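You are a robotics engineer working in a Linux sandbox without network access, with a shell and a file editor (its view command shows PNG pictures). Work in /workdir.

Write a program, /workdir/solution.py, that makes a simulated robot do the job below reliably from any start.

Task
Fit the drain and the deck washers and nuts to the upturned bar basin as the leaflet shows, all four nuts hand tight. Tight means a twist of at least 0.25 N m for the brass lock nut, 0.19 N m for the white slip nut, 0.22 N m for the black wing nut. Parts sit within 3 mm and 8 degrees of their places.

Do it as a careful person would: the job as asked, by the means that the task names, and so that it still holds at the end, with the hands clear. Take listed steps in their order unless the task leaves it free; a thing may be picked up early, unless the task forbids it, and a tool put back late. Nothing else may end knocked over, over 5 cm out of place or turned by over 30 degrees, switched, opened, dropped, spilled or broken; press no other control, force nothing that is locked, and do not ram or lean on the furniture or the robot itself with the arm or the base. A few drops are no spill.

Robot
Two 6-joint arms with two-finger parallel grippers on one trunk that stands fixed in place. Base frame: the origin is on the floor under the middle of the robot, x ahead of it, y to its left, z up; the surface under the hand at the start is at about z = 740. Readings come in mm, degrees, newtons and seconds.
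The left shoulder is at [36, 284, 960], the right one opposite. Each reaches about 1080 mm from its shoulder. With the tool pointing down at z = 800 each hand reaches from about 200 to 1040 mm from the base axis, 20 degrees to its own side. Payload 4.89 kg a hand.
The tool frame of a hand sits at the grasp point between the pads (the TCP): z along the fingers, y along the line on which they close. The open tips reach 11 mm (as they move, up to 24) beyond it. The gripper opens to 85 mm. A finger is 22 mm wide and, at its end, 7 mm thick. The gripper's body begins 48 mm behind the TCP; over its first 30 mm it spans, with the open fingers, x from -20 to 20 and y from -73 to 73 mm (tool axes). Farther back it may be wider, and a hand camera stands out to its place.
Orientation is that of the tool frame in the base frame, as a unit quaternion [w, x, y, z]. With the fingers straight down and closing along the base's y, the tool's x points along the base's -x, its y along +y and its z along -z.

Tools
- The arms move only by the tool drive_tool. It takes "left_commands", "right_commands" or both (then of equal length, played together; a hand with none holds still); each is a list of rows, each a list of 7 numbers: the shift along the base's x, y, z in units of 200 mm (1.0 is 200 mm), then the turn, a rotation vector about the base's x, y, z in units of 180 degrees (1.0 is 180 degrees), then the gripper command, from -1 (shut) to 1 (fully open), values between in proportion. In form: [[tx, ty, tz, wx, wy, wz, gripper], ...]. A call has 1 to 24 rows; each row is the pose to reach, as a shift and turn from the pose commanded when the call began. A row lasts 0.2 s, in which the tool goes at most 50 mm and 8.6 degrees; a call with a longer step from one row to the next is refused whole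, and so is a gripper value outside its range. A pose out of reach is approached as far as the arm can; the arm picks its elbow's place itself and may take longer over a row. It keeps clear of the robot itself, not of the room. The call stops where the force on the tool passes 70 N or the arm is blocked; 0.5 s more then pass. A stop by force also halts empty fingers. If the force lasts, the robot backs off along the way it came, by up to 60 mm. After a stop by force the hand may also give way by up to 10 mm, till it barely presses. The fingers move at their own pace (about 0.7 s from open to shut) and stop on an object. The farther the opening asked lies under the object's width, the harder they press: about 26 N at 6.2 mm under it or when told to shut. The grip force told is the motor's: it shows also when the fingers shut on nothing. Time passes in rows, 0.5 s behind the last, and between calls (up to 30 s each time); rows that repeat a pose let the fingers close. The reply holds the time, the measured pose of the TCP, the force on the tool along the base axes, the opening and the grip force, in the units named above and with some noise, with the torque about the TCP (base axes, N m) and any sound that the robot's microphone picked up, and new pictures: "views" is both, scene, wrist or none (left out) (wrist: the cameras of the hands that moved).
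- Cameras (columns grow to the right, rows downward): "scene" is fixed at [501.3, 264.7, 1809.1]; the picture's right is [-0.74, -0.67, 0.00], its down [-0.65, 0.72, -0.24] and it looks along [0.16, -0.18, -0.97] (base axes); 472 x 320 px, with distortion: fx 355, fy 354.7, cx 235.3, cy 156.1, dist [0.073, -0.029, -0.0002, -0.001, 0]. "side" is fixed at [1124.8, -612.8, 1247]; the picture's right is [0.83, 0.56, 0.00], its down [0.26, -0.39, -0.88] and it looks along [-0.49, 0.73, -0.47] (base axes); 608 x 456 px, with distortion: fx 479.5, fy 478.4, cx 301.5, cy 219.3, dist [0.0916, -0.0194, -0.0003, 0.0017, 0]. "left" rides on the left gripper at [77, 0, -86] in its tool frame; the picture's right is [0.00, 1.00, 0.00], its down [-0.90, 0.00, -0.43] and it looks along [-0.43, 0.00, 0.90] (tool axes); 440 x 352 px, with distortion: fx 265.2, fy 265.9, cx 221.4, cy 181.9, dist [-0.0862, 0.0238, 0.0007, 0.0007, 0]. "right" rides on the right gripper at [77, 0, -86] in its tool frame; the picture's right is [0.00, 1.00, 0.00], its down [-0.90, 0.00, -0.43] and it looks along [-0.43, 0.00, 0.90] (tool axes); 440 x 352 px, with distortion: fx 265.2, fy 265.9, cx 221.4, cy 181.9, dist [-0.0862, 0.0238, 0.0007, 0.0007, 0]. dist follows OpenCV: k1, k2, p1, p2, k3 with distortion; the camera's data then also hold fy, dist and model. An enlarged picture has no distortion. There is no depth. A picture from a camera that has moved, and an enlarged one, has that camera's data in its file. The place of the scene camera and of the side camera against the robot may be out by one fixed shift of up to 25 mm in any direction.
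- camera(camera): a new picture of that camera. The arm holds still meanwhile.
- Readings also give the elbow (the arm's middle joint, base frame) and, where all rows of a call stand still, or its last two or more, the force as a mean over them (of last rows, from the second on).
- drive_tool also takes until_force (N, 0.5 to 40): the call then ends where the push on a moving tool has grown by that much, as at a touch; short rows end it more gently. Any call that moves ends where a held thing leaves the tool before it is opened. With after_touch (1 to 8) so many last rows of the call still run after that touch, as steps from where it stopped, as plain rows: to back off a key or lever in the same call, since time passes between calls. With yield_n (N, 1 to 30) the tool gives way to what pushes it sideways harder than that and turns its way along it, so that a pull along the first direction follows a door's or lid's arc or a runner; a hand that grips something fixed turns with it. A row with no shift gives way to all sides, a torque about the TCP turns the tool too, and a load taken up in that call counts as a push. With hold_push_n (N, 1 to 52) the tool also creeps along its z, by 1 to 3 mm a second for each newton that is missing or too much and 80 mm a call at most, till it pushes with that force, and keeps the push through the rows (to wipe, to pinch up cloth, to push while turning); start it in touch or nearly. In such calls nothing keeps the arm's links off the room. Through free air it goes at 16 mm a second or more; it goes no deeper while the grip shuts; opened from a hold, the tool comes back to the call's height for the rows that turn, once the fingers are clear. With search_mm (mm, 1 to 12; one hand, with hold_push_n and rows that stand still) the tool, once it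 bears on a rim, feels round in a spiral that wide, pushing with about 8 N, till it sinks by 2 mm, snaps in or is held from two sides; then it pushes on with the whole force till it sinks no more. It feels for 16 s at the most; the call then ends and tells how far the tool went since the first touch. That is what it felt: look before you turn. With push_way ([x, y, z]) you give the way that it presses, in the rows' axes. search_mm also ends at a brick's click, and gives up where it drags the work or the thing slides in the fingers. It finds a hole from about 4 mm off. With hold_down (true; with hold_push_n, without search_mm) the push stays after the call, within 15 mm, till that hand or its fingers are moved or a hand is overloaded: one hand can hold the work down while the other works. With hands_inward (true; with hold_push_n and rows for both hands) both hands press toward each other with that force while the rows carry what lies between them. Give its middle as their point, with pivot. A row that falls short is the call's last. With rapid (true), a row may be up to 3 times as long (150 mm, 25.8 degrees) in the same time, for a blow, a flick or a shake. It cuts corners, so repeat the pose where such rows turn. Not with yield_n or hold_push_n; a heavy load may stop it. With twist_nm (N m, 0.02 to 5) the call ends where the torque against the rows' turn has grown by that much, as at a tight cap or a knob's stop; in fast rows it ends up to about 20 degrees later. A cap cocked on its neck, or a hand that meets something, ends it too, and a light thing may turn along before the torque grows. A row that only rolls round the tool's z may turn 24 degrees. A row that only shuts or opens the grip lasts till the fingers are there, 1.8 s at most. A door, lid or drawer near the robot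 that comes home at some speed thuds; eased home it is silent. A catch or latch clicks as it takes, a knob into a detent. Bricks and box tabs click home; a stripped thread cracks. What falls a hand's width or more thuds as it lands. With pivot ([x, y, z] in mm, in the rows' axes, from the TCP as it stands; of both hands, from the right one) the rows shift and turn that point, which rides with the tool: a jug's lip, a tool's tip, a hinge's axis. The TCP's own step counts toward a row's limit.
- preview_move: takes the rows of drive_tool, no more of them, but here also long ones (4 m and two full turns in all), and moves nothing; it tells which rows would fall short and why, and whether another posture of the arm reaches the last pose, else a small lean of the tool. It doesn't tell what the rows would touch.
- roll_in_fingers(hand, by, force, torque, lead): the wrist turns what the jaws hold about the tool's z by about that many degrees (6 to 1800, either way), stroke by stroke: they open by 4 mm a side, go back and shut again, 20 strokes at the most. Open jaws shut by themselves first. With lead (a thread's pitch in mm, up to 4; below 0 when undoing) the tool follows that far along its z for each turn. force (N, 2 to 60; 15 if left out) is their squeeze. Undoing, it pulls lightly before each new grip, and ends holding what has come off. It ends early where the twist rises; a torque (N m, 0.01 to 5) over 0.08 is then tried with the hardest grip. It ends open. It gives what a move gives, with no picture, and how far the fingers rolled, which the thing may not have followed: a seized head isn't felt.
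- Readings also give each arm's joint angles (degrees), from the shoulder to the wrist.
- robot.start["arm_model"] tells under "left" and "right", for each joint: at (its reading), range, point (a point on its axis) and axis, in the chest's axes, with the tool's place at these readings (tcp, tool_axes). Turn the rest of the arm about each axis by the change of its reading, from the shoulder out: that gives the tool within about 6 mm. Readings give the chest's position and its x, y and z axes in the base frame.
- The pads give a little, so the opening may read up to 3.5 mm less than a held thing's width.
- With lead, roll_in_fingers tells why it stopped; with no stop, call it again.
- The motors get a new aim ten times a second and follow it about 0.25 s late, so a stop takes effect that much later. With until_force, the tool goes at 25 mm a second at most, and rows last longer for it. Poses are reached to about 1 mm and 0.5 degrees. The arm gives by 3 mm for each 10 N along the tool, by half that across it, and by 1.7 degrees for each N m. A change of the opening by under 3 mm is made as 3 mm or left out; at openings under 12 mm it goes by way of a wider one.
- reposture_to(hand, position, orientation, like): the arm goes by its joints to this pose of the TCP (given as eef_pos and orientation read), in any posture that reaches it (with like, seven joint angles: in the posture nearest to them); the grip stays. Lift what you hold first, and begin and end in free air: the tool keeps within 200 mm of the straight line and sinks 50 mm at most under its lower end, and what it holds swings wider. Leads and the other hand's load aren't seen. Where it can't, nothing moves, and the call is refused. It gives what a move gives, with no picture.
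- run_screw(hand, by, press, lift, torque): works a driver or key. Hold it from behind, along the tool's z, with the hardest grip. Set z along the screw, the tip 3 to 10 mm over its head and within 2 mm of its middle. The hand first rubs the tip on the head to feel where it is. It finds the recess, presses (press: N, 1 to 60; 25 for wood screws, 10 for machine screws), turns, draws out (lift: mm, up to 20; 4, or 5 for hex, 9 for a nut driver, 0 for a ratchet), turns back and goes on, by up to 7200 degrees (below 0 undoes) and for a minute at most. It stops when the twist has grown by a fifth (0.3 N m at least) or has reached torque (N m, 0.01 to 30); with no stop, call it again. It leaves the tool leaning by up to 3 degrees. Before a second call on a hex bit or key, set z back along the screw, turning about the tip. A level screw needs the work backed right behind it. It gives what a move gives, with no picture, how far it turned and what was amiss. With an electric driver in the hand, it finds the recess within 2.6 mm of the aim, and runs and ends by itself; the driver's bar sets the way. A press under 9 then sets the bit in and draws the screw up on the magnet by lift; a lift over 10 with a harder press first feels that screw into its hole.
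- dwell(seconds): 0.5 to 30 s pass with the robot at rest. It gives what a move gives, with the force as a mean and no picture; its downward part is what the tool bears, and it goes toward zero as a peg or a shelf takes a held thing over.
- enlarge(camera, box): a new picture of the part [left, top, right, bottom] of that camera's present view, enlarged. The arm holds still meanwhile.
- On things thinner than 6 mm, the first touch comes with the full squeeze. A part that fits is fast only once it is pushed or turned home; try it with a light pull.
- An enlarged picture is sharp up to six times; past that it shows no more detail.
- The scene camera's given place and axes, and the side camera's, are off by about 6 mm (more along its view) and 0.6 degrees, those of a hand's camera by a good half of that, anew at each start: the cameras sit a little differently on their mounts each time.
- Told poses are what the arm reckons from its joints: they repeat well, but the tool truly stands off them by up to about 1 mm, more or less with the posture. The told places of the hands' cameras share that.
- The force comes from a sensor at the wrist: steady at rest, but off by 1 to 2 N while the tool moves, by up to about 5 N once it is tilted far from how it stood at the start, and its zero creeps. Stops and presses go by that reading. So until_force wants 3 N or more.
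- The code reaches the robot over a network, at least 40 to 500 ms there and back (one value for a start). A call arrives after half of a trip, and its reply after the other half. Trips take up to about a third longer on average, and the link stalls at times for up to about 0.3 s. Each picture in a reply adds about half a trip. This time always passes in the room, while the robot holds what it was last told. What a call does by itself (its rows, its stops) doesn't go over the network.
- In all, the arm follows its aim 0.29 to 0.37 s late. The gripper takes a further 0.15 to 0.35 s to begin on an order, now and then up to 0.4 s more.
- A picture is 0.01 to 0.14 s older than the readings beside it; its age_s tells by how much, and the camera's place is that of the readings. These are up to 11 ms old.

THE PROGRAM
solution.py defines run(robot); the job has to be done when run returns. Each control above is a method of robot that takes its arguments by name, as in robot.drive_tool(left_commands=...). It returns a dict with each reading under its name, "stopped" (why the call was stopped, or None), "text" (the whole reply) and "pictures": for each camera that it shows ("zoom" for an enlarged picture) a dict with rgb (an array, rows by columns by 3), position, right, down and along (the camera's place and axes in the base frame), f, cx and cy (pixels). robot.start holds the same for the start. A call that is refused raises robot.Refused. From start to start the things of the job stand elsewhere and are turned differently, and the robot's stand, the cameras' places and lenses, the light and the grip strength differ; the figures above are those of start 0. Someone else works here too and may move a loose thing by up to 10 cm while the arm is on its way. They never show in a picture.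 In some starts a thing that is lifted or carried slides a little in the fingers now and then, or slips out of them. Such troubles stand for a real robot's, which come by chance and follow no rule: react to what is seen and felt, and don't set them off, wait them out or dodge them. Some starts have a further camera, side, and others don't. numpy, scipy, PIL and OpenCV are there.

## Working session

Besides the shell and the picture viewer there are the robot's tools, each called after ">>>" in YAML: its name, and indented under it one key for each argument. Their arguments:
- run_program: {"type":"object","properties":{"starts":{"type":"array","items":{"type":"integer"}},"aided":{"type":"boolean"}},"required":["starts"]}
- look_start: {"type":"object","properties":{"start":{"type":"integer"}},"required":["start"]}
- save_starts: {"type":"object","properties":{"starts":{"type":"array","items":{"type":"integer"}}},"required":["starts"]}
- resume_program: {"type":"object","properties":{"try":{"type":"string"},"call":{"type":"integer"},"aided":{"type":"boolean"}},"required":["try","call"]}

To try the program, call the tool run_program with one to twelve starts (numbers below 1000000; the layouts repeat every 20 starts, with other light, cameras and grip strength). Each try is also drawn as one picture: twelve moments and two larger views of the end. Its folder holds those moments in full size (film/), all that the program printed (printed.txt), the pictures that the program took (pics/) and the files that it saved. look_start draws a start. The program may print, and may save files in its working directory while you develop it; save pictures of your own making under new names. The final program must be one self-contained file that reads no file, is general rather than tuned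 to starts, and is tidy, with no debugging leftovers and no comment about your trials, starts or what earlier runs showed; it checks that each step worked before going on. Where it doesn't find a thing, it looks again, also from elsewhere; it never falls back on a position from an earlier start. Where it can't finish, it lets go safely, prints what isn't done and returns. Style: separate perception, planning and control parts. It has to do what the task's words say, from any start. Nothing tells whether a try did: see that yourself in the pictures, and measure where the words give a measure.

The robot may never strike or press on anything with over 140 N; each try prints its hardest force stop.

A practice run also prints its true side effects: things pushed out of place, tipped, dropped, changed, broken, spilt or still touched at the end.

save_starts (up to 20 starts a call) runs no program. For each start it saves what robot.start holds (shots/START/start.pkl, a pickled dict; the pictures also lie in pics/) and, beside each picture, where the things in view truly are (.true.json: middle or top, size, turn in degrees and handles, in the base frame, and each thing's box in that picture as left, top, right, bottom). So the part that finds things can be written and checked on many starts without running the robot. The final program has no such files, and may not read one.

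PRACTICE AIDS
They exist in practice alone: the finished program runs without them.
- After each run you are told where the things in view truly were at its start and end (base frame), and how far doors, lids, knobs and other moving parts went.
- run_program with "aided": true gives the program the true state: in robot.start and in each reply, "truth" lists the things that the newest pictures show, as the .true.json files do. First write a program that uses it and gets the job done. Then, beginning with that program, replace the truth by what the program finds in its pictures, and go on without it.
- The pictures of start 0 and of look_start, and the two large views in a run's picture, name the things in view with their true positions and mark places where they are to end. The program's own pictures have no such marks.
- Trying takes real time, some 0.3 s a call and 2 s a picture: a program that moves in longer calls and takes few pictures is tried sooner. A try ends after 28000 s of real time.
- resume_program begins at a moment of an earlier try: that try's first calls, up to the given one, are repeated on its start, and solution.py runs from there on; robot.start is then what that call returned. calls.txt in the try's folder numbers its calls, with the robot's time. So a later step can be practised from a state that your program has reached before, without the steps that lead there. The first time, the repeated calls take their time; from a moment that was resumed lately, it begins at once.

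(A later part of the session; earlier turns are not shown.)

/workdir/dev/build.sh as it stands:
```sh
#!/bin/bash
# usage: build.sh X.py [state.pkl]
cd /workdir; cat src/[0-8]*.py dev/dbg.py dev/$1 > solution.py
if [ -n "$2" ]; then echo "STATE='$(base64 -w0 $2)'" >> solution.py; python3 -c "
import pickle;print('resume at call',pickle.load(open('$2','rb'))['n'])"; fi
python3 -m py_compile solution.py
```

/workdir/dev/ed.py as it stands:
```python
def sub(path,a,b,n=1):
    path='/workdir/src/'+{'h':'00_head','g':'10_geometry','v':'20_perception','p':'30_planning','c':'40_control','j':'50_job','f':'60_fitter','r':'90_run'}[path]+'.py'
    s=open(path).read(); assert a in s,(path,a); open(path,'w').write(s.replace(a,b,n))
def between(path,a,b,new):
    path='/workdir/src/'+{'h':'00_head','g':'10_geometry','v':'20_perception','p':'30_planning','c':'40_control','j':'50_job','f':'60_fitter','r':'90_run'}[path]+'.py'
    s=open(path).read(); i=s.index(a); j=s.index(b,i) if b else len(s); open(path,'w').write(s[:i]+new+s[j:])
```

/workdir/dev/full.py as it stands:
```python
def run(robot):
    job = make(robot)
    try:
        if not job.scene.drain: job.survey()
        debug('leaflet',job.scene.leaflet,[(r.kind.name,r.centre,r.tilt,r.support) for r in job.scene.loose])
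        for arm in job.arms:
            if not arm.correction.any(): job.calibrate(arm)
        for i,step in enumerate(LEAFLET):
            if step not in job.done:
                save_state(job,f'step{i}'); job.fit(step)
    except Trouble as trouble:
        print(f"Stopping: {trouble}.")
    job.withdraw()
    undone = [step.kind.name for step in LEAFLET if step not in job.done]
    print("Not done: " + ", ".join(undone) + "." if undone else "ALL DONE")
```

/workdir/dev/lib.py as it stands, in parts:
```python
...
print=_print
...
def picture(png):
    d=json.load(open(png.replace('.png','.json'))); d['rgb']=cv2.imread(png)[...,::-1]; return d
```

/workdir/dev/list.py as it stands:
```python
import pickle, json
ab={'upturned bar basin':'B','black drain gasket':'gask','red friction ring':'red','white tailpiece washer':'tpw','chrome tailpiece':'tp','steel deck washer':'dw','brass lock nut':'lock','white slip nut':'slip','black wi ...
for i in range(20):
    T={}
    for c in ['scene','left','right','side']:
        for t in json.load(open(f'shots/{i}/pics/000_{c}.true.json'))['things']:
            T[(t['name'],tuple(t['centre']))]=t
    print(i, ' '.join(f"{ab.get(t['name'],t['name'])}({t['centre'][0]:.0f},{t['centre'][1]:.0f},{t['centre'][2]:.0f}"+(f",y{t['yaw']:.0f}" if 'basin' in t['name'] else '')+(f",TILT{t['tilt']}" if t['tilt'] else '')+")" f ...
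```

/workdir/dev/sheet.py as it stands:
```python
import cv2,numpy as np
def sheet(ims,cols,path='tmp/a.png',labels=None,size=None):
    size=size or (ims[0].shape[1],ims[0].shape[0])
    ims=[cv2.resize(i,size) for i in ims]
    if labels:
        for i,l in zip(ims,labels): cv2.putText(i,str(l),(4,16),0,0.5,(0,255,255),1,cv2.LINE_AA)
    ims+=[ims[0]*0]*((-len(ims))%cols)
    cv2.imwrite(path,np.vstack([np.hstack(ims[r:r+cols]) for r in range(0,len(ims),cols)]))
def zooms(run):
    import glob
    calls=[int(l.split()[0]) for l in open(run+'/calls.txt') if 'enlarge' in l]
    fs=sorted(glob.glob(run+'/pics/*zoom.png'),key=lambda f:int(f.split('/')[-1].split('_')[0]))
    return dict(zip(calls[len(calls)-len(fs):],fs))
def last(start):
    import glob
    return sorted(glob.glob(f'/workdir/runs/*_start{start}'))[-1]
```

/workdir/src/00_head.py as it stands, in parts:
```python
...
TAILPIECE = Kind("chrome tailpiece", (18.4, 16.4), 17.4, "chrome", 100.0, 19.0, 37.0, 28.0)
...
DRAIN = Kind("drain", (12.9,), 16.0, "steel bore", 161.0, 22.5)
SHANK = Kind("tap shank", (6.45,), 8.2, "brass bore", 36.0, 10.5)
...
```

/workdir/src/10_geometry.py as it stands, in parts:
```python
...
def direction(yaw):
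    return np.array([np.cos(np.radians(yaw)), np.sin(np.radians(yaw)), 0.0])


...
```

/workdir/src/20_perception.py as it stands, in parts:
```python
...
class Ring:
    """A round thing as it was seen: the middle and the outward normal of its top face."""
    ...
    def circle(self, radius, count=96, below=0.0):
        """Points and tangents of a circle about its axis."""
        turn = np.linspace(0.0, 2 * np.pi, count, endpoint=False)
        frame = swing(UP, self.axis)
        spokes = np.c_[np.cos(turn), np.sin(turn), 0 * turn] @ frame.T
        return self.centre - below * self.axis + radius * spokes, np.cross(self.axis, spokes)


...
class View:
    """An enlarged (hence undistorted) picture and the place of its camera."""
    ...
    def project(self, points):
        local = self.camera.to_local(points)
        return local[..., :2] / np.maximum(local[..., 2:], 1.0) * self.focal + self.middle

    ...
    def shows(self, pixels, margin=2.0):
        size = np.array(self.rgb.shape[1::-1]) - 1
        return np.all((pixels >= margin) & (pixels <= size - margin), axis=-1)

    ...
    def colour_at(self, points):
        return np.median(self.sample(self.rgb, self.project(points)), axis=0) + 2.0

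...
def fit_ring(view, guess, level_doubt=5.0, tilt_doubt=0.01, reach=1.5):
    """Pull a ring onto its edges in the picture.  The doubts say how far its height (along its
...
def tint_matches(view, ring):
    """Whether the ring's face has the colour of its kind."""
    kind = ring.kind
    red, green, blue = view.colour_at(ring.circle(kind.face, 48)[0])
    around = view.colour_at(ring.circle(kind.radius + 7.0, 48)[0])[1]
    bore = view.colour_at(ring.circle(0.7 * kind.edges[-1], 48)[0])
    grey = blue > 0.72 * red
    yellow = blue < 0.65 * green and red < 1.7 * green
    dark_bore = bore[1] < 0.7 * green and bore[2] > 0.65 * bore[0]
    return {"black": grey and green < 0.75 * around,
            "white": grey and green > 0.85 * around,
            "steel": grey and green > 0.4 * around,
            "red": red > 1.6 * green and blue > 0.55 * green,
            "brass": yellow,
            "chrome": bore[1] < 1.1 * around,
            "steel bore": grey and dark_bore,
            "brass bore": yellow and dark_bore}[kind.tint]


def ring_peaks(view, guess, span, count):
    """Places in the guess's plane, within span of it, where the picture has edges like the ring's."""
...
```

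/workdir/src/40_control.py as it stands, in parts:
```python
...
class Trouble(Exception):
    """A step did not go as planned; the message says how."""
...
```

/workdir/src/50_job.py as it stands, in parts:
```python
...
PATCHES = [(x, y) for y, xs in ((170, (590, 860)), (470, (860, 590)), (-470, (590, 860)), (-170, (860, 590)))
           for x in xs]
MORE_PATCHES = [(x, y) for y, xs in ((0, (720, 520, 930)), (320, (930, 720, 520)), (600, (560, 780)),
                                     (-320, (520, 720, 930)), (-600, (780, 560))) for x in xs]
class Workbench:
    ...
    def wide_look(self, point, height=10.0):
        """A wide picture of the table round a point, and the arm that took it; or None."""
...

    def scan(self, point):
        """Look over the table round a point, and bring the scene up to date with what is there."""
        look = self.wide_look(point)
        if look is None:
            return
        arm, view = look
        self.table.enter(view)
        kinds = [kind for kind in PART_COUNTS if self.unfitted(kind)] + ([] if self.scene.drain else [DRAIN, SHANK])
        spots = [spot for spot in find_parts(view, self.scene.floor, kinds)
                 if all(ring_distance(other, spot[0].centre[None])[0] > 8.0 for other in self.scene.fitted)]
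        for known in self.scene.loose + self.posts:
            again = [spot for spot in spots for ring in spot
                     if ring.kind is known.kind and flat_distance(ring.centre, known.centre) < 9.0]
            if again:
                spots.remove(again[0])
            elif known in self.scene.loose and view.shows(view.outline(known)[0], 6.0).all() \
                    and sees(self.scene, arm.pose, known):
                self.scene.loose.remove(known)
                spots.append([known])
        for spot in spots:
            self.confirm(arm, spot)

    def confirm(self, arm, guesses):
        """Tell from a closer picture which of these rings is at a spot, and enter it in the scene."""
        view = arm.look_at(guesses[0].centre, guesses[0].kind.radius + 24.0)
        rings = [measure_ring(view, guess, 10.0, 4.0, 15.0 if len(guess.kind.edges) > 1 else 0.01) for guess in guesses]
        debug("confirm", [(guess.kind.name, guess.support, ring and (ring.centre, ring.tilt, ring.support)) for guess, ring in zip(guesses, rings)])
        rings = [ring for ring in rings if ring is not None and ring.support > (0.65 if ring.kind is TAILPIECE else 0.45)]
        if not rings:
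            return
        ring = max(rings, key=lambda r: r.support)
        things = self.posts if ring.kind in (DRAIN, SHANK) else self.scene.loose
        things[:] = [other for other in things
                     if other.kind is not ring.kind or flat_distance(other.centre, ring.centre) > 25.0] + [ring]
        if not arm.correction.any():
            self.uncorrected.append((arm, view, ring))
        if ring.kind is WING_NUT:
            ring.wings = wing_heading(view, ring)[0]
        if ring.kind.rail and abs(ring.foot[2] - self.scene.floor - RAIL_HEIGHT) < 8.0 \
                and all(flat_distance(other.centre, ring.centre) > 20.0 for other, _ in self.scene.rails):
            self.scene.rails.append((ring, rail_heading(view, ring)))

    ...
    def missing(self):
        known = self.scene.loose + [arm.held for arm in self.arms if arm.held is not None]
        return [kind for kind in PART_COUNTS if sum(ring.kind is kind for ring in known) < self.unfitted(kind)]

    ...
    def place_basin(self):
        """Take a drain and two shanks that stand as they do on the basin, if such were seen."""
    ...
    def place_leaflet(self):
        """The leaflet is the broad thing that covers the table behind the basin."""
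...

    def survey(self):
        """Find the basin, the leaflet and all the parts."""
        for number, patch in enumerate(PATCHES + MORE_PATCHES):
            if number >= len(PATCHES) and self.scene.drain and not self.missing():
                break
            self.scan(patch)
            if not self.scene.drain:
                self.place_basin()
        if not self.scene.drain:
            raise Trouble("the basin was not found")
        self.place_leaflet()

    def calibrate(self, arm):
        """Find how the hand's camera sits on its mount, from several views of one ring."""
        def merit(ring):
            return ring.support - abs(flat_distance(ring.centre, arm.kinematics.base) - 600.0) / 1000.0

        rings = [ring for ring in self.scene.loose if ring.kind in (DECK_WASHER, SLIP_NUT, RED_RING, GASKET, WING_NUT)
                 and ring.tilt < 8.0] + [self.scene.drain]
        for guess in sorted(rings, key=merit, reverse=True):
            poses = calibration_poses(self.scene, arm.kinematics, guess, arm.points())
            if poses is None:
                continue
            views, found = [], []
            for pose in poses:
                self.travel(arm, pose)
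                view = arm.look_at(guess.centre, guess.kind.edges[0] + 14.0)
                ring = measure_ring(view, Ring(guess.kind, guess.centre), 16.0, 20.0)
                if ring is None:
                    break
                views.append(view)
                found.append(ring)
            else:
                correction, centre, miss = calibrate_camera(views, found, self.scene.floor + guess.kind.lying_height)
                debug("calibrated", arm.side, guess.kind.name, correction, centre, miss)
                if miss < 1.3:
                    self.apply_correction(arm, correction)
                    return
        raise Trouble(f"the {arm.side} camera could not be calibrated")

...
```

```bash
cd /workdir && python3 dev/list.py | head -60; cat dev/lib.py dev/pics.py dev/summ.py; cat runs/023_start200/log.txt | head -60
```

```text
0 B(651,76,822,y91) gask(600,360,754) red(679,363,753) tpw(701,280,746) tp(871,110,790) dw(608,-130,753) dw(670,-132,753) lock(938,401,746) slip(759,-194,748) wing(615,460,758) wing(848,-280,758)
1 B(730,91,822,y-94) gask(600,360,754) red(698,358,753) tpw(518,303,746) tp(610,-204,790) dw(608,-130,753) dw(676,-130,753) lock(779,513,746) slip(633,-337,748) wing(620,507,758) wing(748,-233,758)
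2 B(811,-79,822,y-91) gask(650,210,754) red(749,206,753) tpw(781,159,746) tp(850,-309,790) dw(658,-280,753) dw(726,-280,753) lock(651,392,746) slip(650,-390,748) wing(578,170,758) wing(920,-422,758)
3 B(718,96,822,y98) gask(600,360,754) red(690,360,753) tpw(707,479,754,TILT29) tp(645,-323,790) dw(608,-130,753) dw(676,-130,753) lock(738,498,746) slip(723,-210,748) wing(856,351,758) wing(897,-234,758)
4 B(775,69,822,y-81) gask(645,307,754) red(740,310,753) tpw(557,351,746) tp(848,-267,790) dw(658,-180,753) dw(726,-180,753) lock(754,443,746) slip(775,-327,748) wing(853,442,758) wing(864,-195,758)
5 B(788,-61,822,y-91) gask(641,215,754) red(736,210,753) tpw(562,59,746) tp(560,-282,790) dw(658,-280,753) dw(729,-276,753) lock(709,294,746) slip(678,-513,748) wing(900,161,758) wing(809,-458,758)
6 B(673,-61,822,y-95) gask(600,210,754) red(697,211,753) tpw(811,372,746) tp(559,-367,790) dw(608,-280,753) dw(672,-283,753) lock(892,352,746) slip(777,-512,748) wing(836,154,758) wing(812,-374,758)
7 B(695,160,822,y-90) gask(600,410,754) red(690,410,753) tpw(547,405,753,TILT25) tp(813,-256,790) dw(608,-80,753) dw(671,-79,753) lock(720,534,746) slip(911,-108,748) wing(751,357,758) wing(790,-78,758)
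8 B(709,157,822,y93) gask(637,410,754) red(740,410,753) tpw(775,445,746) tp(812,-65,790) dw(658,-80,753) dw(726,-80,753) lock(877,483,746) slip(912,-169,748) wing(660,526,758) wing(582,-177,758)
9 B(681,90,822,y-175) gask(600,360,754) red(740,360,753) tpw(528,323,746) tp(848,-157,790) dw(611,-128,753) dw(676,-130,753) lock(659,534,746) slip(805,-293,748) wing(804,463,758) wing(664,-254,758)
10 B(698,76,822,y-83) gask(600,310,754) red(686,314,753) tpw(615,432,746) tp(741,-198,790) dw(616,-177,753) dw(676,-180,753) lock(636,522,746) slip(766,-327,748) wing(834,369,758) wing(829,-207,758)
11 B(806,82,822,y-87) gask(650,310,754) red(740,310,753) tpw(647,448,746) tp(665,-287,790) dw(653,-179,753) dw(726,-180,753) lock(751,427,746) slip(816,-178,748) wing(672,526,758) wing(876,-337,758)
12 B(705,137,822,y-90) gask(600,410,754) red(752,413,753) tpw(554,398,752,TILT24) tp(624,-250,790) dw(609,-84,753) dw(676,-80,753) lock(692,496,746) slip(883,-261,748) wing(501,490,758) wing(842,-85,758)
13 B(653,95,822,y-89) gask(600,360,754) red(712,362,753) tpw(751,541,746) tp(630,-230,790) dw(608,-130,753) dw(676,-130,753) lock(526,495,746) slip(802,-162,748) wing(885,364,758) wing(732,-251,758)
14 B(805,-59,822,y-96) gask(647,207,754) red(766,210,753) tpw(914,199,746) tp(842,-372,790) dw(655,-275,753) dw(725,-277,753) lock(556,198,746) slip(796,-528,748) wing(721,421,758) wing(883,-284,758)
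15 B(680,102,822,y-90) gask(591,362,754) red(668,361,753) tpw(497,315,746) tp(872,-107,790) dw(608,-130,753) dw(676,-130,753) lock(536,567,746) slip(784,-266,748) wing(867,372,758) wing(632,-268,758)
16 B(789,72,822,y173) gask(650,310,754) red(740,310,753) tpw(819,429,746) tp(613,-336,790) dw(658,-180,753) dw(726,-180,753) lock(980,432,746) slip(876,-168,748) wing(729,473,758) wing(825,-279,758)
17 B(674,43,822,y-86) gask(600,310,754) red(697,311,753) tpw(915,390,746) tp(626,-345,790) dw(608,-180,753) dw(676,-180,753) lock(681,508,746) slip(914,-246,748) wing(697,431,758) wing(502,-186,758)
18 B(760,122,822,y170) gask(649,361,754) red(756,364,753) tpw(779,510,746) tp(571,-151,790) dw(658,-130,753) dw(726,-130,753) lock(646,463,746) slip(758,-229,748) wing(596,548,758) wing(737,-330,758)
19 B(742,102,822,y-83) gask(650,360,754) red(740,360,753) tpw(746,345,760,TILT1) tp(805,-154,790) dw(655,-126,753) dw(726,-130,753) lock(714,468,746) slip(882,-244,748) wing(866,461,758) wing(560,-223,758)
import sys,glob,pickle,time,json,base64
exec(''.join(open(f).read() for f in sorted(glob.glob('/workdir/src/[0-8]*.py')))+open('/workdir/dev/dbg.py').read())
from sheet import sheet
print=_print
def debug(*a): _print(*map(_fmt,a))
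class Fake:
    Refused=Exception
    start=None
def load(path):
    global STATE
    STATE=base64.b64encode(open(path,'rb').read())
    return make(Fake())
def picture(png):
    d=json.load(open(png.replace('.png','.json'))); d['rgb']=cv2.imread(png)[...,::-1]; return d
import sys
from sheet import *
# usage: pics.py START:call,call ... [COLS]
items=[];cols=4
for a in sys.argv[1:]:
    if ':' not in a: cols=int(a); continue
    s,cs=a.split(':'); run=last(s) if '_' not in s else '/workdir/runs/'+s; z=zooms(run)
    for c in cs.split(','):
        if '-' in c: lo,hi=map(int,c.split('-')); items+=[(f'{s} {k}',z[k]) for k in z if lo<=k<=hi]
        else: k=max(k for k in z if k<=int(c)); items.append((f'{s} {k}',z[k]))
cols=min(cols,len(items)); w=min(440,1584//cols)
sheet([cv2.imread(f) for _,f in items],cols,path='/workdir/tmp/a.png',labels=[l for l,_ in items],size=(w,w*4//5))
import sys,glob,re
from sheet import last
# one line per start of a run number
for d in sorted(glob.glob(f'/workdir/runs/{sys.argv[1]}_start*'),key=lambda d:int(d.split('start')[1])):
    try: L=open(d+'/log.txt').read().split('\n')
    except FileNotFoundError: print(d,'no log'); continue
    sec=[l.split()[-1] for l in L if 'SECURED' in l]
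    tw=[re.search(r'twists (\S+) .*, (\S+)\)',l).groups() for l in L if ' twists ' in l]
    cal=[l.split()[-1] for l in L if 'calibrated' in l and 'PRINT' not in l]
    print(d.split('start')[1],'cal',*cal,'| seat',' '.join(f'{float(s):.1f}' for s in sec),'| turns/twist',' '.join(f'{float(a):.1f}/{b}' for a,b in tw),'| searches',sum('searched' in l for l in L))
[4 3s] confirm ((drain, 0.99, ([606.1  76.  906.9], 1.23, 1.00)), (chrome tailpiece, 0.62, ([655.9  36.7 805.4], 0.32, 0.61)), (black drain gasket, 0.47, None))
[5 3s] confirm ((white tailpiece washer, 0.66, ([698.6 282.7 759.6], 0.74, 0.95)), (steel deck washer, 0.52, ([708.1 285.9 736.3], 9.83, 0.51)), (chrome tailpiece, 0.42, ([665.7 263.9 814.7], 4.72, 0.43)))
[8 9s] confirm ((tap shank, 0.98, ([770.8 155.7 777.2], 1.91, 1.00)), (steel deck washer, 0.42, ([770.8 155.8 769.3], 14.13, 0.56)))
[9 9s] confirm ((chrome tailpiece, 0.65, ([868.2 112.  846.2], 0.60, 0.95)))
[12 14s] confirm ((brass lock nut, 0.64, ([934.1 403.3 760.9], 0.70, 0.84)), (chrome tailpiece, 0.53, ([901.  415.8 827.2], 7.45, 0.54)))
[15 19s] confirm ((black drain gasket, 0.83, ([596.3 361.8 760.9], 1.66, 0.71)))
[16 19s] confirm ((black wing nut, 0.77, ([611.9 461.8 781.4], 1.19, 0.97)), (steel deck washer, 0.56, None), (chrome tailpiece, 0.43, None))
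[17 19s] confirm ((red friction ring, 0.71, ([674.6 365.3 761. ], 0.19, 0.81)))
[25 34s] confirm ((white slip nut, 0.94, ([ 763.8 -193.2  761.7], 7.60, 0.90)), (chrome tailpiece, 0.46, ([ 762.8 -189.8  821.4], 1.14, 0.50)))
[26 34s] confirm ((black wing nut, 0.85, ([ 853.  -279.6  780.1], 0.41, 0.95)), (steel deck washer, 0.47, None))
[29 40s] confirm ((steel deck washer, 0.93, ([ 675.2 -131.5  758.9], 0.42, 1.00)))
[30 40s] confirm ((steel deck washer, 0.84, ([ 612.9 -129.2  759.1], 0.55, 0.96)))
[34 48s] confirm ((steel deck washer, 0.78, ([ 603.3 -127.2  761.2], 1.14, 0.96)), (chrome tailpiece, 0.49, ([606.4 -99.  846.9], 0.86, 0.55)))
[35 48s] confirm ((steel deck washer, 0.71, ([ 665.3 -129.4  761.9], 0.44, 0.94)), (chrome tailpiece, 0.47, ([ 654.9 -101.   846.6], 0.51, 0.55)))
[36 48s] confirm ((black wing nut, 0.52, None))
[37 48s] confirm ((steel deck washer, 1.00, ([ 665.4 -129.8  760.9], 0.80, 0.93)))
[38 48s] confirm ((steel deck washer, 0.96, ([ 603.3 -127.   761.3], 1.12, 0.97)))
[44 62s] confirm ((black wing nut, 0.47, ([1055.4   22.5  791.7], 2.75, 0.49)))
[48 72s] confirm ((black wing nut, 0.46, None))
[60 96s] confirm ((steel deck washer, 0.90, ([ 675.2 -131.5  759.1], 0.21, 0.99)))
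[61 96s] confirm ((steel deck washer, 0.86, ([ 613.3 -129.1  758.8], 0.49, 0.98)))
[62 96s] confirm ((steel deck washer, 0.93, ([ 674.5 -132.   760.2], 0.10, 1.00)))
[70 114s] PRINT Stopping: the basin was not found.
[71 118s] PRINT Not done: steel deck washer, steel deck washer, black wing nut, black wing nut, black drain gasket, red friction ring, brass lock nut, white tailpiece washer, chrome tailpiece, white slip nut.
```

```bash
cd /workdir/dev && cat sheet.py && cat > t1.py <<'E'
from lib import *
from sheet import *
z=zooms(last('200'))
for k in z:
    if k<30 : continue
    v=View(picture(z[k]))
    p=np.array([775,4,776.])
    px=v.project(p)
    if not v.shows(px,5): continue
    g=Ring(SHANK,p)
    for peak in ring_peaks(v,g,30,2):
        r=fit_ring(v,peak,6,8)
        print(k,px,peak.centre,peak.support,tint_matches(v,peak),r.centre,r.support,tint_matches(v,r), v.colour_at(peak.circle(8.2,48)[0]), v.colour_at(peak.circle(4.5,48)[0]))
E
python3 t1.py
```

```text
import cv2,numpy as np
def sheet(ims,cols,path='tmp/a.png',labels=None,size=None):
    size=size or (ims[0].shape[1],ims[0].shape[0])
    ims=[cv2.resize(i,size) for i in ims]
    if labels:
        for i,l in zip(ims,labels): cv2.putText(i,str(l),(4,16),0,0.5,(0,255,255),1,cv2.LINE_AA)
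    ims+=[ims[0]*0]*((-len(ims))%cols)
    cv2.imwrite(path,np.vstack([np.hstack(ims[r:r+cols]) for r in range(0,len(ims),cols)]))
def zooms(run):
    import glob
    calls=[int(l.split()[0]) for l in open(run+'/calls.txt') if 'enlarge' in l]
    fs=sorted(glob.glob(run+'/pics/*zoom.png'),key=lambda f:int(f.split('/')[-1].split('_')[0]))
    return dict(zip(calls[len(calls)-len(fs):],fs))
def last(start):
    import glob
    return sorted(glob.glob(f'/workdir/runs/*_start{start}'))[-1]
33 [225.2 249.3] [777.2   4.7 776. ] 0.946087121963501 False [777.5   4.9 775.1] 0.6875 False [123.1  98.9  66. ] [42.  36.3 30. ]
33 [225.2 249.3] [779.4   5.5 776. ] 0.8185487389564514 False [778.5   4.8 777.1] 0.6041666666666666 True [131.5 110.2  73.6] [49.5 41.  34.4]
36 [214.5 192.2] [776.8   5.  776. ] 0.9786921739578247 True [776.3   5.1 777.1] 1.0 True [159.2 125.2  61.8] [43.3 41.5 40.7]
36 [214.5 192.2] [779.2   5.4 776. ] 0.5587770938873291 True [779.1   5.3 777. ] 0.3229166666666667 True [155.4 122.5  62.7] [44.6 41.7 40.7]
```

```bash
cd /workdir/dev && cat > e1.py <<'E'
from ed import *
sub('v',"dark_bore = bore[1] < 0.7 * green and bore[2] > 0.65 * bore[0]","dark_bore = bore[1] < 0.7 * green")
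sub('j','''    def scan(self, point):
        """Look over the table round a point, and bring the scene up to date with what is there."""
        look = self.wide_look(point)''','''    def scan(self, point, height=10.0):
        """Look over the table round a point, and bring the scene up to date with what is there."""
        look = self.wide_look(point, height)''')
sub('j',"(0.65 if ring.kind is TAILPIECE else 0.45)","(0.7 if ring.kind is TAILPIECE else 0.52)")
between('j','    def survey(self):','    def calibrate(self, arm):','''    def find_basin(self):
        """Look round each post that was seen for those that were not, and then everywhere."""
        def looks():
            for post in sorted(self.posts, key=lambda ring: -ring.support)[:3]:
                for kind, yaw in product((SHANK,) if post.kind is DRAIN else (DRAIN, SHANK), (90.0, 180.0, -90.0, 0.0)):
                    yield post.centre + 130.0 * direction(yaw), kind.height

        self.place_basin()
        for point, height in chain(looks(), product(MORE_PATCHES, [SHANK.height]), looks()):
            if self.scene.drain:
                return
            self.scan(point, height)
            self.place_basin()
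        if not self.scene.drain:
            raise Trouble("the basin was not found")

    def survey(self):
        """Find the basin, the leaflet and all the parts."""
        for patch in PATCHES:
            self.scan(patch)
            self.place_basin()
        self.find_basin()
        for patch in MORE_PATCHES:
            if self.missing():
                self.scan(patch)
        self.place_leaflet()

''')
sub('j',"        self.place_basin()\n        for point, height in chain","        for point, height in chain")
E
python3 e1.py && cd .. && dev/build.sh full.py && grep -h "confirm" runs/023_start20[1-9]/log.txt | python3 -c "
import sys,re,collections
d=collections.defaultdict(list)
for l in sys.stdin:
    c=re.findall(r'\(([a-z ]+), (\S+), \(\[([^\]]*)\], (\S+), (\S+?)\)\)',l)
    if c:
        b=max(c,key=lambda x:float(x[4])); d[b[0]].append(float(b[4]))
for k,v in d.items(): print(k,sorted(v)[:12],len(v))
"
```

```text
tap shank [0.93, 1.0, 1.0, 1.0, 1.0, 1.0, 1.0, 1.0, 1.0, 1.0, 1.0, 1.0] 14
white tailpiece washer [0.89, 0.89, 0.94, 0.94, 0.95, 0.96, 0.97] 7
red friction ring [0.68, 0.83, 0.83, 0.89, 0.9, 0.92, 0.92] 7
drain [1.0, 1.0, 1.0, 1.0, 1.0, 1.0] 6
brass lock nut [0.84, 0.84, 0.88, 0.89, 0.93, 0.93, 0.94, 0.94, 0.95, 0.96, 0.97] 11
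black drain gasket [0.79, 0.81, 0.81, 0.88, 0.91, 0.92, 0.97, 0.98] 8
black wing nut [0.49, 0.92, 0.92, 0.93, 0.94, 0.94, 0.94, 0.94, 0.95, 0.95, 0.95, 0.95] 19
white slip nut [0.73, 0.91, 0.92, 0.94, 0.97, 0.97, 0.97] 7
steel deck washer [0.93, 0.95, 0.95, 0.95, 0.96, 0.97, 0.98, 0.98, 0.98, 0.98, 0.98, 0.99] 18
chrome tailpiece [0.41, 0.52, 0.66, 0.91, 0.95, 0.96, 0.96, 0.96, 0.97, 0.97, 0.99, 0.99] 12
```

>>> run_program:
  starts: [200,203,207,208,210,211,212,213,214,216,218,219]

```text
start 200: the program ran to its end; ended at 1427 s after 735 calls; force stops 0; side effects: none; picture: runs/024_start200/film.png
truly, at the start (base frame, mm): upturned bar basin middle [651.0, 76.0, 822.0], turned 91.0 degrees; black drain gasket middle [600.0, 360.0, 754.0], turned -90.0 degrees; red friction ring middle [679.0, 364.0, 753.0], turned -90.0 degrees; white tailpiece washer middle [701.0, 281.0, 746.0], turned 177.0 degrees; chrome tailpiece middle [871.0, 110.0, 790.0], turned 54.0 degrees; steel deck washer middle [608.0, -130.0, 753.0], turned -90.0 degrees; steel deck washer middle [670.0, -132.0, 753.0], turned -86.0 degrees; brass lock nut middle [938.0, 401.0, 746.0], turned 95.0 degrees; white slip nut middle [759.0, -194.0, 748.0], turned -61.0 degrees; black wing nut middle [614.0, 460.0, 758.0], turned 126.0 degrees; black wing nut middle [848.0, -279.0, 758.0], turned -3.0 degrees
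truly, at the end (base frame, mm): upturned bar basin middle [650.0, 76.0, 822.0], turned 91.0 degrees; black drain gasket middle [608.0, 74.0, 870.0], turned -92.0 degrees; red friction ring middle [609.0, 75.0, 873.0], turned -93.0 degrees; white tailpiece washer middle [607.0, 75.0, 907.0], turned 167.0 degrees; chrome tailpiece middle [608.0, 75.0, 955.0], turned 53.0 degrees; steel deck washer middle [777.0, 3.0, 749.0], turned 37.0 degrees; steel deck washer middle [773.0, 154.0, 749.0], turned 53.0 degrees; brass lock nut middle [608.0, 75.0, 880.0], turned 88.0 degrees; white slip nut middle [608.0, 75.0, 903.0], turned -59.0 degrees; black wing nut middle [774.0, 153.0, 768.0], turned 36.0 degrees; black wing nut middle [776.0, 3.0, 768.0], turned -149.0 degrees
[735] ALL DONE

start 203: the program ran to its end; ended at 1140 s after 574 calls; force stops 0; side effects: none; picture: runs/024_start203/film.png
truly, at the start (base frame, mm): upturned bar basin middle [718.0, 96.0, 822.0], turned 98.0 degrees; black drain gasket middle [600.0, 360.0, 754.0], turned -90.0 degrees; red friction ring middle [690.0, 360.0, 753.0], turned -90.0 degrees; white tailpiece washer middle [707.0, 479.0, 754.0], turned -107.0 degrees; chrome tailpiece middle [645.0, -323.0, 790.0], turned -93.0 degrees; steel deck washer middle [608.0, -130.0, 753.0], turned -90.0 degrees; steel deck washer middle [676.0, -130.0, 753.0], turned -90.0 degrees; brass lock nut middle [738.0, 498.0, 746.0], turned 69.0 degrees; white slip nut middle [723.0, -210.0, 748.0], turned -66.0 degrees; black wing nut middle [856.0, 351.0, 758.0], turned 167.0 degrees; black wing nut middle [897.0, -234.0, 758.0], turned 120.0 degrees
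truly, at the end (base frame, mm): upturned bar basin middle [717.0, 96.0, 822.0], turned 98.0 degrees; black drain gasket middle [676.0, 90.0, 870.0], turned -91.0 degrees; red friction ring middle [676.0, 91.0, 873.0], turned -91.0 degrees; white tailpiece washer middle [712.0, 486.0, 746.0], turned -105.0 degrees; chrome tailpiece middle [645.0, -323.0, 790.0], turned -93.0 degrees; steel deck washer middle [850.0, 38.0, 749.0], turned -30.0 degrees; steel deck washer middle [831.0, 188.0, 749.0], turned -130.0 degrees; brass lock nut middle [675.0, 90.0, 880.0], turned 63.0 degrees; white slip nut middle [723.0, -210.0, 748.0], turned -66.0 degrees; black wing nut middle [830.0, 187.0, 768.0], turned 125.0 degrees; black wing nut middle [851.0, 39.0, 768.0], turned -94.0 degrees
[566] Trying again: no way was found to take the white tailpiece washer.
[567] Trying again: no way was found to take the white tailpiece washer.
[568] Trying again: no way was found to take the white tailpiece washer.
[569] Trying again: no way was found to take the white tailpiece washer.
[570] Trying again: no way was found to take the white tailpiece washer.
[571] Trying again: no way was found to take the white tailpiece washer.
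[572] Trying again: no way was found to take the white tailpiece washer.
[573] Trying again: no way was found to take the white tailpiece washer.
[573] Stopping: the white tailpiece washer could not be fitted.
[574] Not done: white tailpiece washer, chrome tailpiece, white slip nut.

start 207: the program ran to its end; ended at 1272 s after 655 calls; force stops 0; side effects: none; picture: runs/024_start207/film.png
truly, at the start (base frame, mm): upturned bar basin middle [695.0, 160.0, 822.0], turned -90.0 degrees; black drain gasket middle [600.0, 410.0, 754.0], turned -90.0 degrees; red friction ring middle [690.0, 410.0, 753.0], turned -90.0 degrees; white tailpiece washer middle [548.0, 405.0, 753.0], turned -76.0 degrees; chrome tailpiece middle [813.0, -256.0, 790.0], turned 61.0 degrees; steel deck washer middle [608.0, -80.0, 753.0], turned -90.0 degrees; steel deck washer middle [671.0, -79.0, 753.0], turned -95.0 degrees; brass lock nut middle [720.0, 533.0, 746.0], turned 102.0 degrees; white slip nut middle [911.0, -108.0, 748.0], turned 68.0 degrees; black wing nut middle [751.0, 357.0, 758.0], turned 84.0 degrees; black wing nut middle [790.0, -78.0, 758.0], turned 147.0 degrees
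truly, at the end (base frame, mm): upturned bar basin middle [695.0, 160.0, 822.0], turned -90.0 degrees; black drain gasket middle [737.0, 160.0, 870.0], turned -91.0 degrees; red friction ring middle [737.0, 160.0, 873.0], turned -92.0 degrees; white tailpiece washer middle [737.0, 160.0, 907.0], turned -105.0 degrees; chrome tailpiece middle [752.0, -357.0, 760.0], turned -37.0 degrees; steel deck washer middle [570.0, 84.0, 749.0], turned -130.0 degrees; steel deck washer middle [570.0, 235.0, 749.0], turned -134.0 degrees; brass lock nut middle [737.0, 160.0, 880.0], turned 93.0 degrees; white slip nut middle [911.0, -108.0, 748.0], turned 68.0 degrees; black wing nut middle [570.0, 235.0, 768.0], turned 142.0 degrees; black wing nut middle [570.0, 85.0, 768.0], turned 170.0 degrees
[441] Trying again: the brass lock nut does not show in the fingers.
[443] Trying again: the brass lock nut slipped out of the left hand.
[557] Trying again: the white tailpiece washer can't be put on as it was held.
[596] Trying again: the chrome tailpiece slipped out of the right hand.
[654] Trying again: the chrome tailpiece was not found.
[654] Trying again: the chrome tailpiece was not found.
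[654] Trying again: the chrome tailpiece was not found.
[654] Trying again: the chrome tailpiece was not found.
[654] Trying again: the chrome tailpiece was not found.
[654] Trying again: the chrome tailpiece was not found.
[654] Trying again: the chrome tailpiece was not found.
[654] Stopping: the chrome tailpiece could not be fitted.
[655] Not done: chrome tailpiece, white slip nut.

start 208: the program ran to its end; ended at 1465 s after 759 calls; force stops 0; side effects: none; picture: runs/024_start208/film.png
truly, at the start (base frame, mm): upturned bar basin middle [709.0, 157.0, 822.0], turned 93.0 degrees; black drain gasket middle [637.0, 410.0, 754.0], turned -86.0 degrees; red friction ring middle [740.0, 410.0, 753.0], turned -90.0 degrees; white tailpiece washer middle [775.0, 445.0, 746.0], turned 176.0 degrees; chrome tailpiece middle [812.0, -65.0, 790.0], turned -80.0 degrees; steel deck washer middle [658.0, -80.0, 753.0], turned -90.0 degrees; steel deck washer middle [726.0, -80.0, 753.0], turned -90.0 degrees; brass lock nut middle [877.0, 483.0, 746.0], turned -141.0 degrees; white slip nut middle [912.0, -169.0, 748.0], turned -16.0 degrees; black wing nut middle [660.0, 526.0, 758.0], turned -124.0 degrees; black wing nut middle [582.0, -177.0, 758.0], turned -128.0 degrees
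truly, at the end (base frame, mm): upturned bar basin middle [708.0, 157.0, 822.0], turned 93.0 degrees; black drain gasket middle [667.0, 153.0, 870.0], turned -88.0 degrees; red friction ring middle [667.0, 155.0, 873.0], turned -104.0 degrees; white tailpiece washer middle [666.0, 154.0, 907.0], turned -105.0 degrees; chrome tailpiece middle [666.0, 155.0, 955.0], turned -100.0 degrees; steel deck washer middle [837.0, 88.0, 749.0], turned 50.0 degrees; steel deck washer middle [829.0, 239.0, 749.0], turned 50.0 degrees; brass lock nut middle [666.0, 154.0, 880.0], turned -148.0 degrees; white slip nut middle [666.0, 154.0, 903.0], turned -53.0 degrees; black wing nut middle [829.0, 239.0, 768.0], turned 132.0 degrees; black wing nut middle [837.0, 89.0, 768.0], turned 25.0 degrees
[759] ALL DONE

start 210: the program ran to its end; ended at 868 s after 417 calls; force stops 0; side effects: none; picture: runs/024_start210/film.png
truly, at the start (base frame, mm): upturned bar basin middle [698.0, 76.0, 822.0], turned -84.0 degrees; black drain gasket middle [600.0, 310.0, 754.0], turned -90.0 degrees; red friction ring middle [686.0, 313.0, 753.0], turned -90.0 degrees; white tailpiece washer middle [615.0, 432.0, 746.0], turned -89.0 degrees; chrome tailpiece middle [740.0, -198.0, 790.0], turned 152.0 degrees; steel deck washer middle [615.0, -178.0, 753.0], turned -91.0 degrees; steel deck washer middle [676.0, -180.0, 753.0], turned -90.0 degrees; brass lock nut middle [636.0, 522.0, 746.0], turned -127.0 degrees; white slip nut middle [766.0, -327.0, 748.0], turned -23.0 degrees; black wing nut middle [834.0, 369.0, 758.0], turned 85.0 degrees; black wing nut middle [829.0, -207.0, 758.0], turned 110.0 degrees; leaflet middle [1020.0, 51.0, 873.0], turned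 -83.0 degrees
truly, at the end (base frame, mm): upturned bar basin middle [698.0, 75.0, 822.0], turned -83.0 degrees; black drain gasket middle [600.0, 310.0, 754.0], turned -90.0 degrees; red friction ring middle [686.0, 313.0, 753.0], turned -90.0 degrees; white tailpiece washer middle [615.0, 432.0, 746.0], turned -89.0 degrees; chrome tailpiece middle [740.0, -198.0, 790.0], turned 152.0 degrees; steel deck washer middle [565.0, 136.0, 749.0], turned -132.0 degrees; steel deck washer middle [582.0, -15.0, 749.0], turned -130.0 degrees; brass lock nut middle [636.0, 522.0, 746.0], turned -127.0 degrees; white slip nut middle [766.0, -327.0, 748.0], turned -23.0 degrees; black wing nut middle [780.0, 359.0, 757.0], turned 98.0 degrees; black wing nut middle [565.0, 135.0, 768.0], turned 169.0 degrees
[163] Trying again: the black wing nut slipped out of the left hand.
[416] Trying again: the black wing nut was not found.
[416] Trying again: the black wing nut was not found.
[416] Trying again: the black wing nut was not found.
[416] Trying again: the black wing nut was not found.
[416] Trying again: the black wing nut was not found.
[416] Trying again: the black wing nut was not found.
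[416] Trying again: the black wing nut was not found.
[416] Trying again: the black wing nut was not found.
[416] Stopping: the black wing nut could not be fitted.
[417] Not done: black wing nut, black drain gasket, red friction ring, brass lock nut, white tailpiece washer, chrome tailpiece, white slip nut.

start 211: the program ran to its end; ended at 1403 s after 724 calls; force stops 0; side effects: none; picture: runs/024_start211/film.png
truly, at the start (base frame, mm): upturned bar basin middle [806.0, 82.0, 822.0], turned -87.0 degrees; black drain gasket middle [650.0, 310.0, 754.0], turned -90.0 degrees; red friction ring middle [740.0, 310.0, 753.0], turned -90.0 degrees; white tailpiece washer middle [648.0, 448.0, 746.0], turned -72.0 degrees; chrome tailpiece middle [665.0, -288.0, 790.0], turned 30.0 degrees; steel deck washer middle [653.0, -179.0, 753.0], turned -92.0 degrees; steel deck washer middle [726.0, -180.0, 753.0], turned -90.0 degrees; brass lock nut middle [752.0, 427.0, 746.0], turned 169.0 degrees; white slip nut middle [816.0, -179.0, 748.0], turned 21.0 degrees; black wing nut middle [672.0, 526.0, 758.0], turned -98.0 degrees; black wing nut middle [876.0, -337.0, 758.0], turned -131.0 degrees
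truly, at the end (base frame, mm): upturned bar basin middle [805.0, 82.0, 822.0], turned -87.0 degrees; black drain gasket middle [847.0, 84.0, 870.0], turned -152.0 degrees; red friction ring middle [847.0, 83.0, 873.0], turned -52.0 degrees; white tailpiece washer middle [847.0, 84.0, 907.0], turned -73.0 degrees; chrome tailpiece middle [738.0, -292.0, 760.0], turned 83.0 degrees; steel deck washer middle [677.0, 151.0, 749.0], turned -132.0 degrees; steel deck washer middle [684.0, 1.0, 749.0], turned -131.0 degrees; brass lock nut middle [847.0, 84.0, 880.0], turned -160.0 degrees; white slip nut middle [816.0, -179.0, 748.0], turned 21.0 degrees; black wing nut middle [677.0, 151.0, 768.0], turned 174.0 degrees; black wing nut middle [684.0, 1.0, 768.0], turned 169.0 degrees
[458] Trying again: the brass lock nut slipped out of the left hand.
[658] Trying again: the chrome tailpiece slipped out of the left hand.
[723] Trying again: the chrome tailpiece was not found.
[723] Trying again: the chrome tailpiece was not found.
[723] Trying again: the chrome tailpiece was not found.
[723] Trying again: the chrome tailpiece was not found.
[723] Trying again: the chrome tailpiece was not found.
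[723] Trying again: the chrome tailpiece was not found.
[723] Trying again: the chrome tailpiece was not found.
[723] Stopping: the chrome tailpiece could not be fitted.
[724] Not done: chrome tailpiece, white slip nut.

start 212: the program ran to its end; ended at 81 s after 55 calls; force stops 0; side effects: none; picture: runs/024_start212/film.png
truly, at the start (base frame, mm): upturned bar basin middle [705.0, 137.0, 822.0], turned -90.0 degrees; black drain gasket middle [600.0, 410.0, 754.0], turned -90.0 degrees; red friction ring middle [752.0, 413.0, 753.0], turned -93.0 degrees; white tailpiece washer middle [554.0, 398.0, 752.0], turned -69.0 degrees; chrome tailpiece middle [624.0, -250.0, 790.0], turned 48.0 degrees; steel deck washer middle [609.0, -84.0, 753.0], turned -89.0 degrees; steel deck washer middle [676.0, -80.0, 753.0], turned -90.0 degrees; brass lock nut middle [692.0, 496.0, 746.0], turned -14.0 degrees; white slip nut middle [883.0, -261.0, 748.0], turned 67.0 degrees; black wing nut middle [501.0, 490.0, 758.0], turned -28.0 degrees; black wing nut middle [842.0, -85.0, 758.0], turned 86.0 degrees
truly, at the end (base frame, mm): upturned bar basin middle [705.0, 137.0, 822.0], turned -90.0 degrees; black drain gasket middle [600.0, 410.0, 754.0], turned -90.0 degrees; red friction ring middle [752.0, 413.0, 753.0], turned -93.0 degrees; white tailpiece washer middle [554.0, 398.0, 752.0], turned -69.0 degrees; chrome tailpiece middle [624.0, -250.0, 790.0], turned 48.0 degrees; steel deck washer middle [609.0, -84.0, 753.0], turned -89.0 degrees; steel deck washer middle [676.0, -80.0, 753.0], turned -90.0 degrees; brass lock nut middle [692.0, 496.0, 746.0], turned -14.0 degrees; white slip nut middle [883.0, -261.0, 748.0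], turned 67.0 degrees; black wing nut middle [501.0, 490.0, 758.0], turned -28.0 degrees; black wing nut middle [842.0, -85.0, 758.0], turned 86.0 degrees
[54] Stopping: the right camera could not be calibrated.
[55] Not done: steel deck washer, steel deck washer, black wing nut, black wing nut, black drain gasket, red friction ring, brass lock nut, white tailpiece washer, chrome tailpiece, white slip nut.

start 213: the program ran to its end; ended at 1330 s after 684 calls; force stops 0; side effects: none; picture: runs/024_start213/film.png
truly, at the start (base frame, mm): upturned bar basin middle [653.0, 95.0, 822.0], turned -89.0 degrees; black drain gasket middle [600.0, 360.0, 754.0], turned -90.0 degrees; red friction ring middle [712.0, 362.0, 753.0], turned -93.0 degrees; white tailpiece washer middle [751.0, 541.0, 746.0], turned 57.0 degrees; chrome tailpiece middle [629.0, -230.0, 790.0], turned 92.0 degrees; steel deck washer middle [608.0, -130.0, 753.0], turned -90.0 degrees; steel deck washer middle [676.0, -130.0, 753.0], turned -90.0 degrees; brass lock nut middle [526.0, 495.0, 746.0], turned 164.0 degrees; white slip nut middle [802.0, -163.0, 748.0], turned -71.0 degrees; black wing nut middle [885.0, 363.0, 758.0], turned 153.0 degrees; black wing nut middle [732.0, -252.0, 758.0], turned 104.0 degrees
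truly, at the end (base frame, mm): upturned bar basin middle [653.0, 95.0, 822.0], turned -89.0 degrees; black drain gasket middle [695.0, 95.0, 870.0], turned -92.0 degrees; red friction ring middle [695.0, 96.0, 873.0], turned -97.0 degrees; white tailpiece washer middle [695.0, 96.0, 907.0], turned 56.0 degrees; chrome tailpiece middle [695.0, 96.0, 955.0], turned 92.0 degrees; steel deck washer middle [527.0, 168.0, 749.0], turned -130.0 degrees; steel deck washer middle [530.0, 18.0, 749.0], turned -131.0 degrees; brass lock nut middle [695.0, 96.0, 880.0], turned 155.0 degrees; white slip nut middle [695.0, 96.0, 903.0], turned -92.0 degrees; black wing nut middle [527.0, 168.0, 768.0], turned 161.0 degrees; black wing nut middle [529.0, 18.0, 768.0], turned 171.0 degrees
[484] Trying again: the left arm fell short of its pose.
[684] ALL DONE

start 214: the program ran to its end; ended at 1946 s after 1043 calls; force stops 0; side effects: none; picture: runs/024_start214/film.png
truly, at the start (base frame, mm): upturned bar basin middle [805.0, -59.0, 822.0], turned -96.0 degrees; black drain gasket middle [647.0, 207.0, 754.0], turned -93.0 degrees; red friction ring middle [766.0, 210.0, 753.0], turned -97.0 degrees; white tailpiece washer middle [914.0, 199.0, 746.0], turned -12.0 degrees; chrome tailpiece middle [842.0, -372.0, 790.0], turned -20.0 degrees; steel deck washer middle [655.0, -275.0, 753.0], turned -90.0 degrees; steel deck washer middle [725.0, -277.0, 753.0], turned -90.0 degrees; brass lock nut middle [556.0, 198.0, 746.0], turned -12.0 degrees; white slip nut middle [796.0, -528.0, 748.0], turned -158.0 degrees; black wing nut middle [721.0, 421.0, 758.0], turned -21.0 degrees; black wing nut middle [883.0, -284.0, 758.0], turned -5.0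 degrees
truly, at the end (base frame, mm): upturned bar basin middle [804.0, -59.0, 822.0], turned -96.0 degrees; black drain gasket middle [846.0, -63.0, 870.0], turned -116.0 degrees; red friction ring middle [846.0, -63.0, 873.0], turned -125.0 degrees; white tailpiece washer middle [846.0, -63.0, 907.0], turned -34.0 degrees; chrome tailpiece middle [846.0, -63.0, 955.0], turned -21.0 degrees; steel deck washer middle [687.0, 28.0, 749.0], turned -50.0 degrees; steel deck washer middle [672.0, -121.0, 749.0], turned -50.0 degrees; brass lock nut middle [846.0, -63.0, 880.0], turned -84.0 degrees; white slip nut middle [846.0, -63.0, 903.0], turned -158.0 degrees; black wing nut middle [672.0, -121.0, 768.0], turned -8.0 degrees; black wing nut middle [688.0, 29.0, 768.0], turned -10.0 degrees
[1043] ALL DONE

start 216: the program ran to its end; ended at 1352 s after 724 calls; force stops 0; side effects: none; picture: runs/024_start216/film.png
truly, at the start (base frame, mm): upturned bar basin middle [789.0, 72.0, 822.0], turned 173.0 degrees; black drain gasket middle [650.0, 310.0, 754.0], turned -90.0 degrees; red friction ring middle [740.0, 310.0, 753.0], turned -90.0 degrees; white tailpiece washer middle [820.0, 428.0, 746.0], turned 138.0 degrees; chrome tailpiece middle [613.0, -336.0, 790.0], turned -112.0 degrees; steel deck washer middle [658.0, -180.0, 753.0], turned -90.0 degrees; steel deck washer middle [726.0, -180.0, 753.0], turned -90.0 degrees; brass lock nut middle [981.0, 431.0, 746.0], turned -174.0 degrees; white slip nut middle [876.0, -168.0, 748.0], turned -36.0 degrees; black wing nut middle [729.0, 473.0, 758.0], turned 82.0 degrees; black wing nut middle [825.0, -279.0, 758.0], turned -72.0 degrees
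truly, at the end (base frame, mm): upturned bar basin middle [788.0, 72.0, 822.0], turned 173.0 degrees; black drain gasket middle [783.0, 30.0, 870.0], turned -92.0 degrees; red friction ring middle [783.0, 30.0, 873.0], turned -92.0 degrees; white tailpiece washer middle [783.0, 31.0, 907.0], turned 136.0 degrees; chrome tailpiece middle [783.0, 31.0, 955.0], turned -172.0 degrees; steel deck washer middle [730.0, 206.0, 749.0], turned -150.0 degrees; steel deck washer middle [878.0, 186.0, 749.0], turned -150.0 degrees; brass lock nut middle [783.0, 31.0, 880.0], turned -174.0 degrees; white slip nut middle [783.0, 31.0, 903.0], turned -4.0 degrees; black wing nut middle [879.0, 187.0, 768.0], turned -72.0 degrees; black wing nut middle [730.0, 206.0, 768.0], turned -31.0 degrees
[602] Trying again: the white slip nut is not where it was.
[724] ALL DONE

start 218: the program ran to its end; ended at 1860 s after 803 calls; force stops 0; side effects: none; picture: runs/024_start218/film.png
truly, at the start (base frame, mm): upturned bar basin middle [760.0, 122.0, 822.0], turned 170.0 degrees; black drain gasket middle [649.0, 361.0, 754.0], turned -89.0 degrees; red friction ring middle [756.0, 364.0, 753.0], turned -89.0 degrees; white tailpiece washer middle [779.0, 510.0, 746.0], turned -14.0 degrees; chrome tailpiece middle [571.0, -151.0, 790.0], turned 28.0 degrees; steel deck washer middle [658.0, -130.0, 753.0], turned -90.0 degrees; steel deck washer middle [726.0, -130.0, 753.0], turned -90.0 degrees; brass lock nut middle [646.0, 463.0, 746.0], turned -107.0 degrees; white slip nut middle [758.0, -229.0, 748.0], turned 8.0 degrees; black wing nut middle [596.0, 548.0, 758.0], turned 29.0 degrees; black wing nut middle [737.0, -330.0, 758.0], turned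 -114.0 degrees
truly, at the end (base frame, mm): upturned bar basin middle [759.0, 122.0, 822.0], turned 170.0 degrees; black drain gasket middle [752.0, 80.0, 870.0], turned -88.0 degrees; red friction ring middle [753.0, 81.0, 873.0], turned -93.0 degrees; white tailpiece washer middle [751.0, 81.0, 907.0], turned -14.0 degrees; chrome tailpiece middle [751.0, 82.0, 955.0], turned -32.0 degrees; steel deck washer middle [708.0, 258.0, 749.0], turned -150.0 degrees; steel deck washer middle [855.0, 232.0, 749.0], turned -150.0 degrees; brass lock nut middle [752.0, 81.0, 880.0], turned -115.0 degrees; white slip nut middle [752.0, 81.0, 903.0], turned 11.0 degrees; black wing nut middle [855.0, 232.0, 768.0], turned -56.0 degrees; black wing nut middle [707.0, 259.0, 768.0], turned -173.0 degrees
[803] ALL DONE

start 219: the program ran to its end; ended at 1453 s after 785 calls; force stops 0; side effects: none; picture: runs/024_start219/film.png
truly, at the start (base frame, mm): upturned bar basin middle [742.0, 102.0, 822.0], turned -83.0 degrees; black drain gasket middle [650.0, 360.0, 754.0], turned -90.0 degrees; red friction ring middle [740.0, 360.0, 753.0], turned -90.0 degrees; white tailpiece washer middle [746.0, 345.0, 760.0], turned 133.0 degrees; chrome tailpiece middle [805.0, -154.0, 790.0], turned 71.0 degrees; steel deck washer middle [655.0, -126.0, 753.0], turned -94.0 degrees; steel deck washer middle [726.0, -130.0, 753.0], turned -90.0 degrees; brass lock nut middle [714.0, 468.0, 746.0], turned 94.0 degrees; white slip nut middle [882.0, -244.0, 748.0], turned -151.0 degrees; black wing nut middle [866.0, 461.0, 758.0], turned 154.0 degrees; black wing nut middle [560.0, -223.0, 758.0], turned -26.0 degrees
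truly, at the end (base frame, mm): upturned bar basin middle [742.0, 102.0, 822.0], turned -83.0 degrees; black drain gasket middle [785.0, 107.0, 870.0], turned -93.0 degrees; red friction ring middle [784.0, 108.0, 873.0], turned -94.0 degrees; white tailpiece washer middle [784.0, 107.0, 907.0], turned 135.0 degrees; chrome tailpiece middle [784.0, 107.0, 955.0], turned 81.0 degrees; steel deck washer middle [610.0, 162.0, 749.0], turned -135.0 degrees; steel deck washer middle [628.0, 13.0, 749.0], turned -130.0 degrees; brass lock nut middle [784.0, 107.0, 880.0], turned 86.0 degrees; white slip nut middle [784.0, 107.0, 903.0], turned 90.0 degrees; black wing nut middle [627.0, 13.0, 768.0], turned 171.0 degrees; black wing nut middle [609.0, 162.0, 768.0], turned -11.0 degrees
[785] ALL DONE
```

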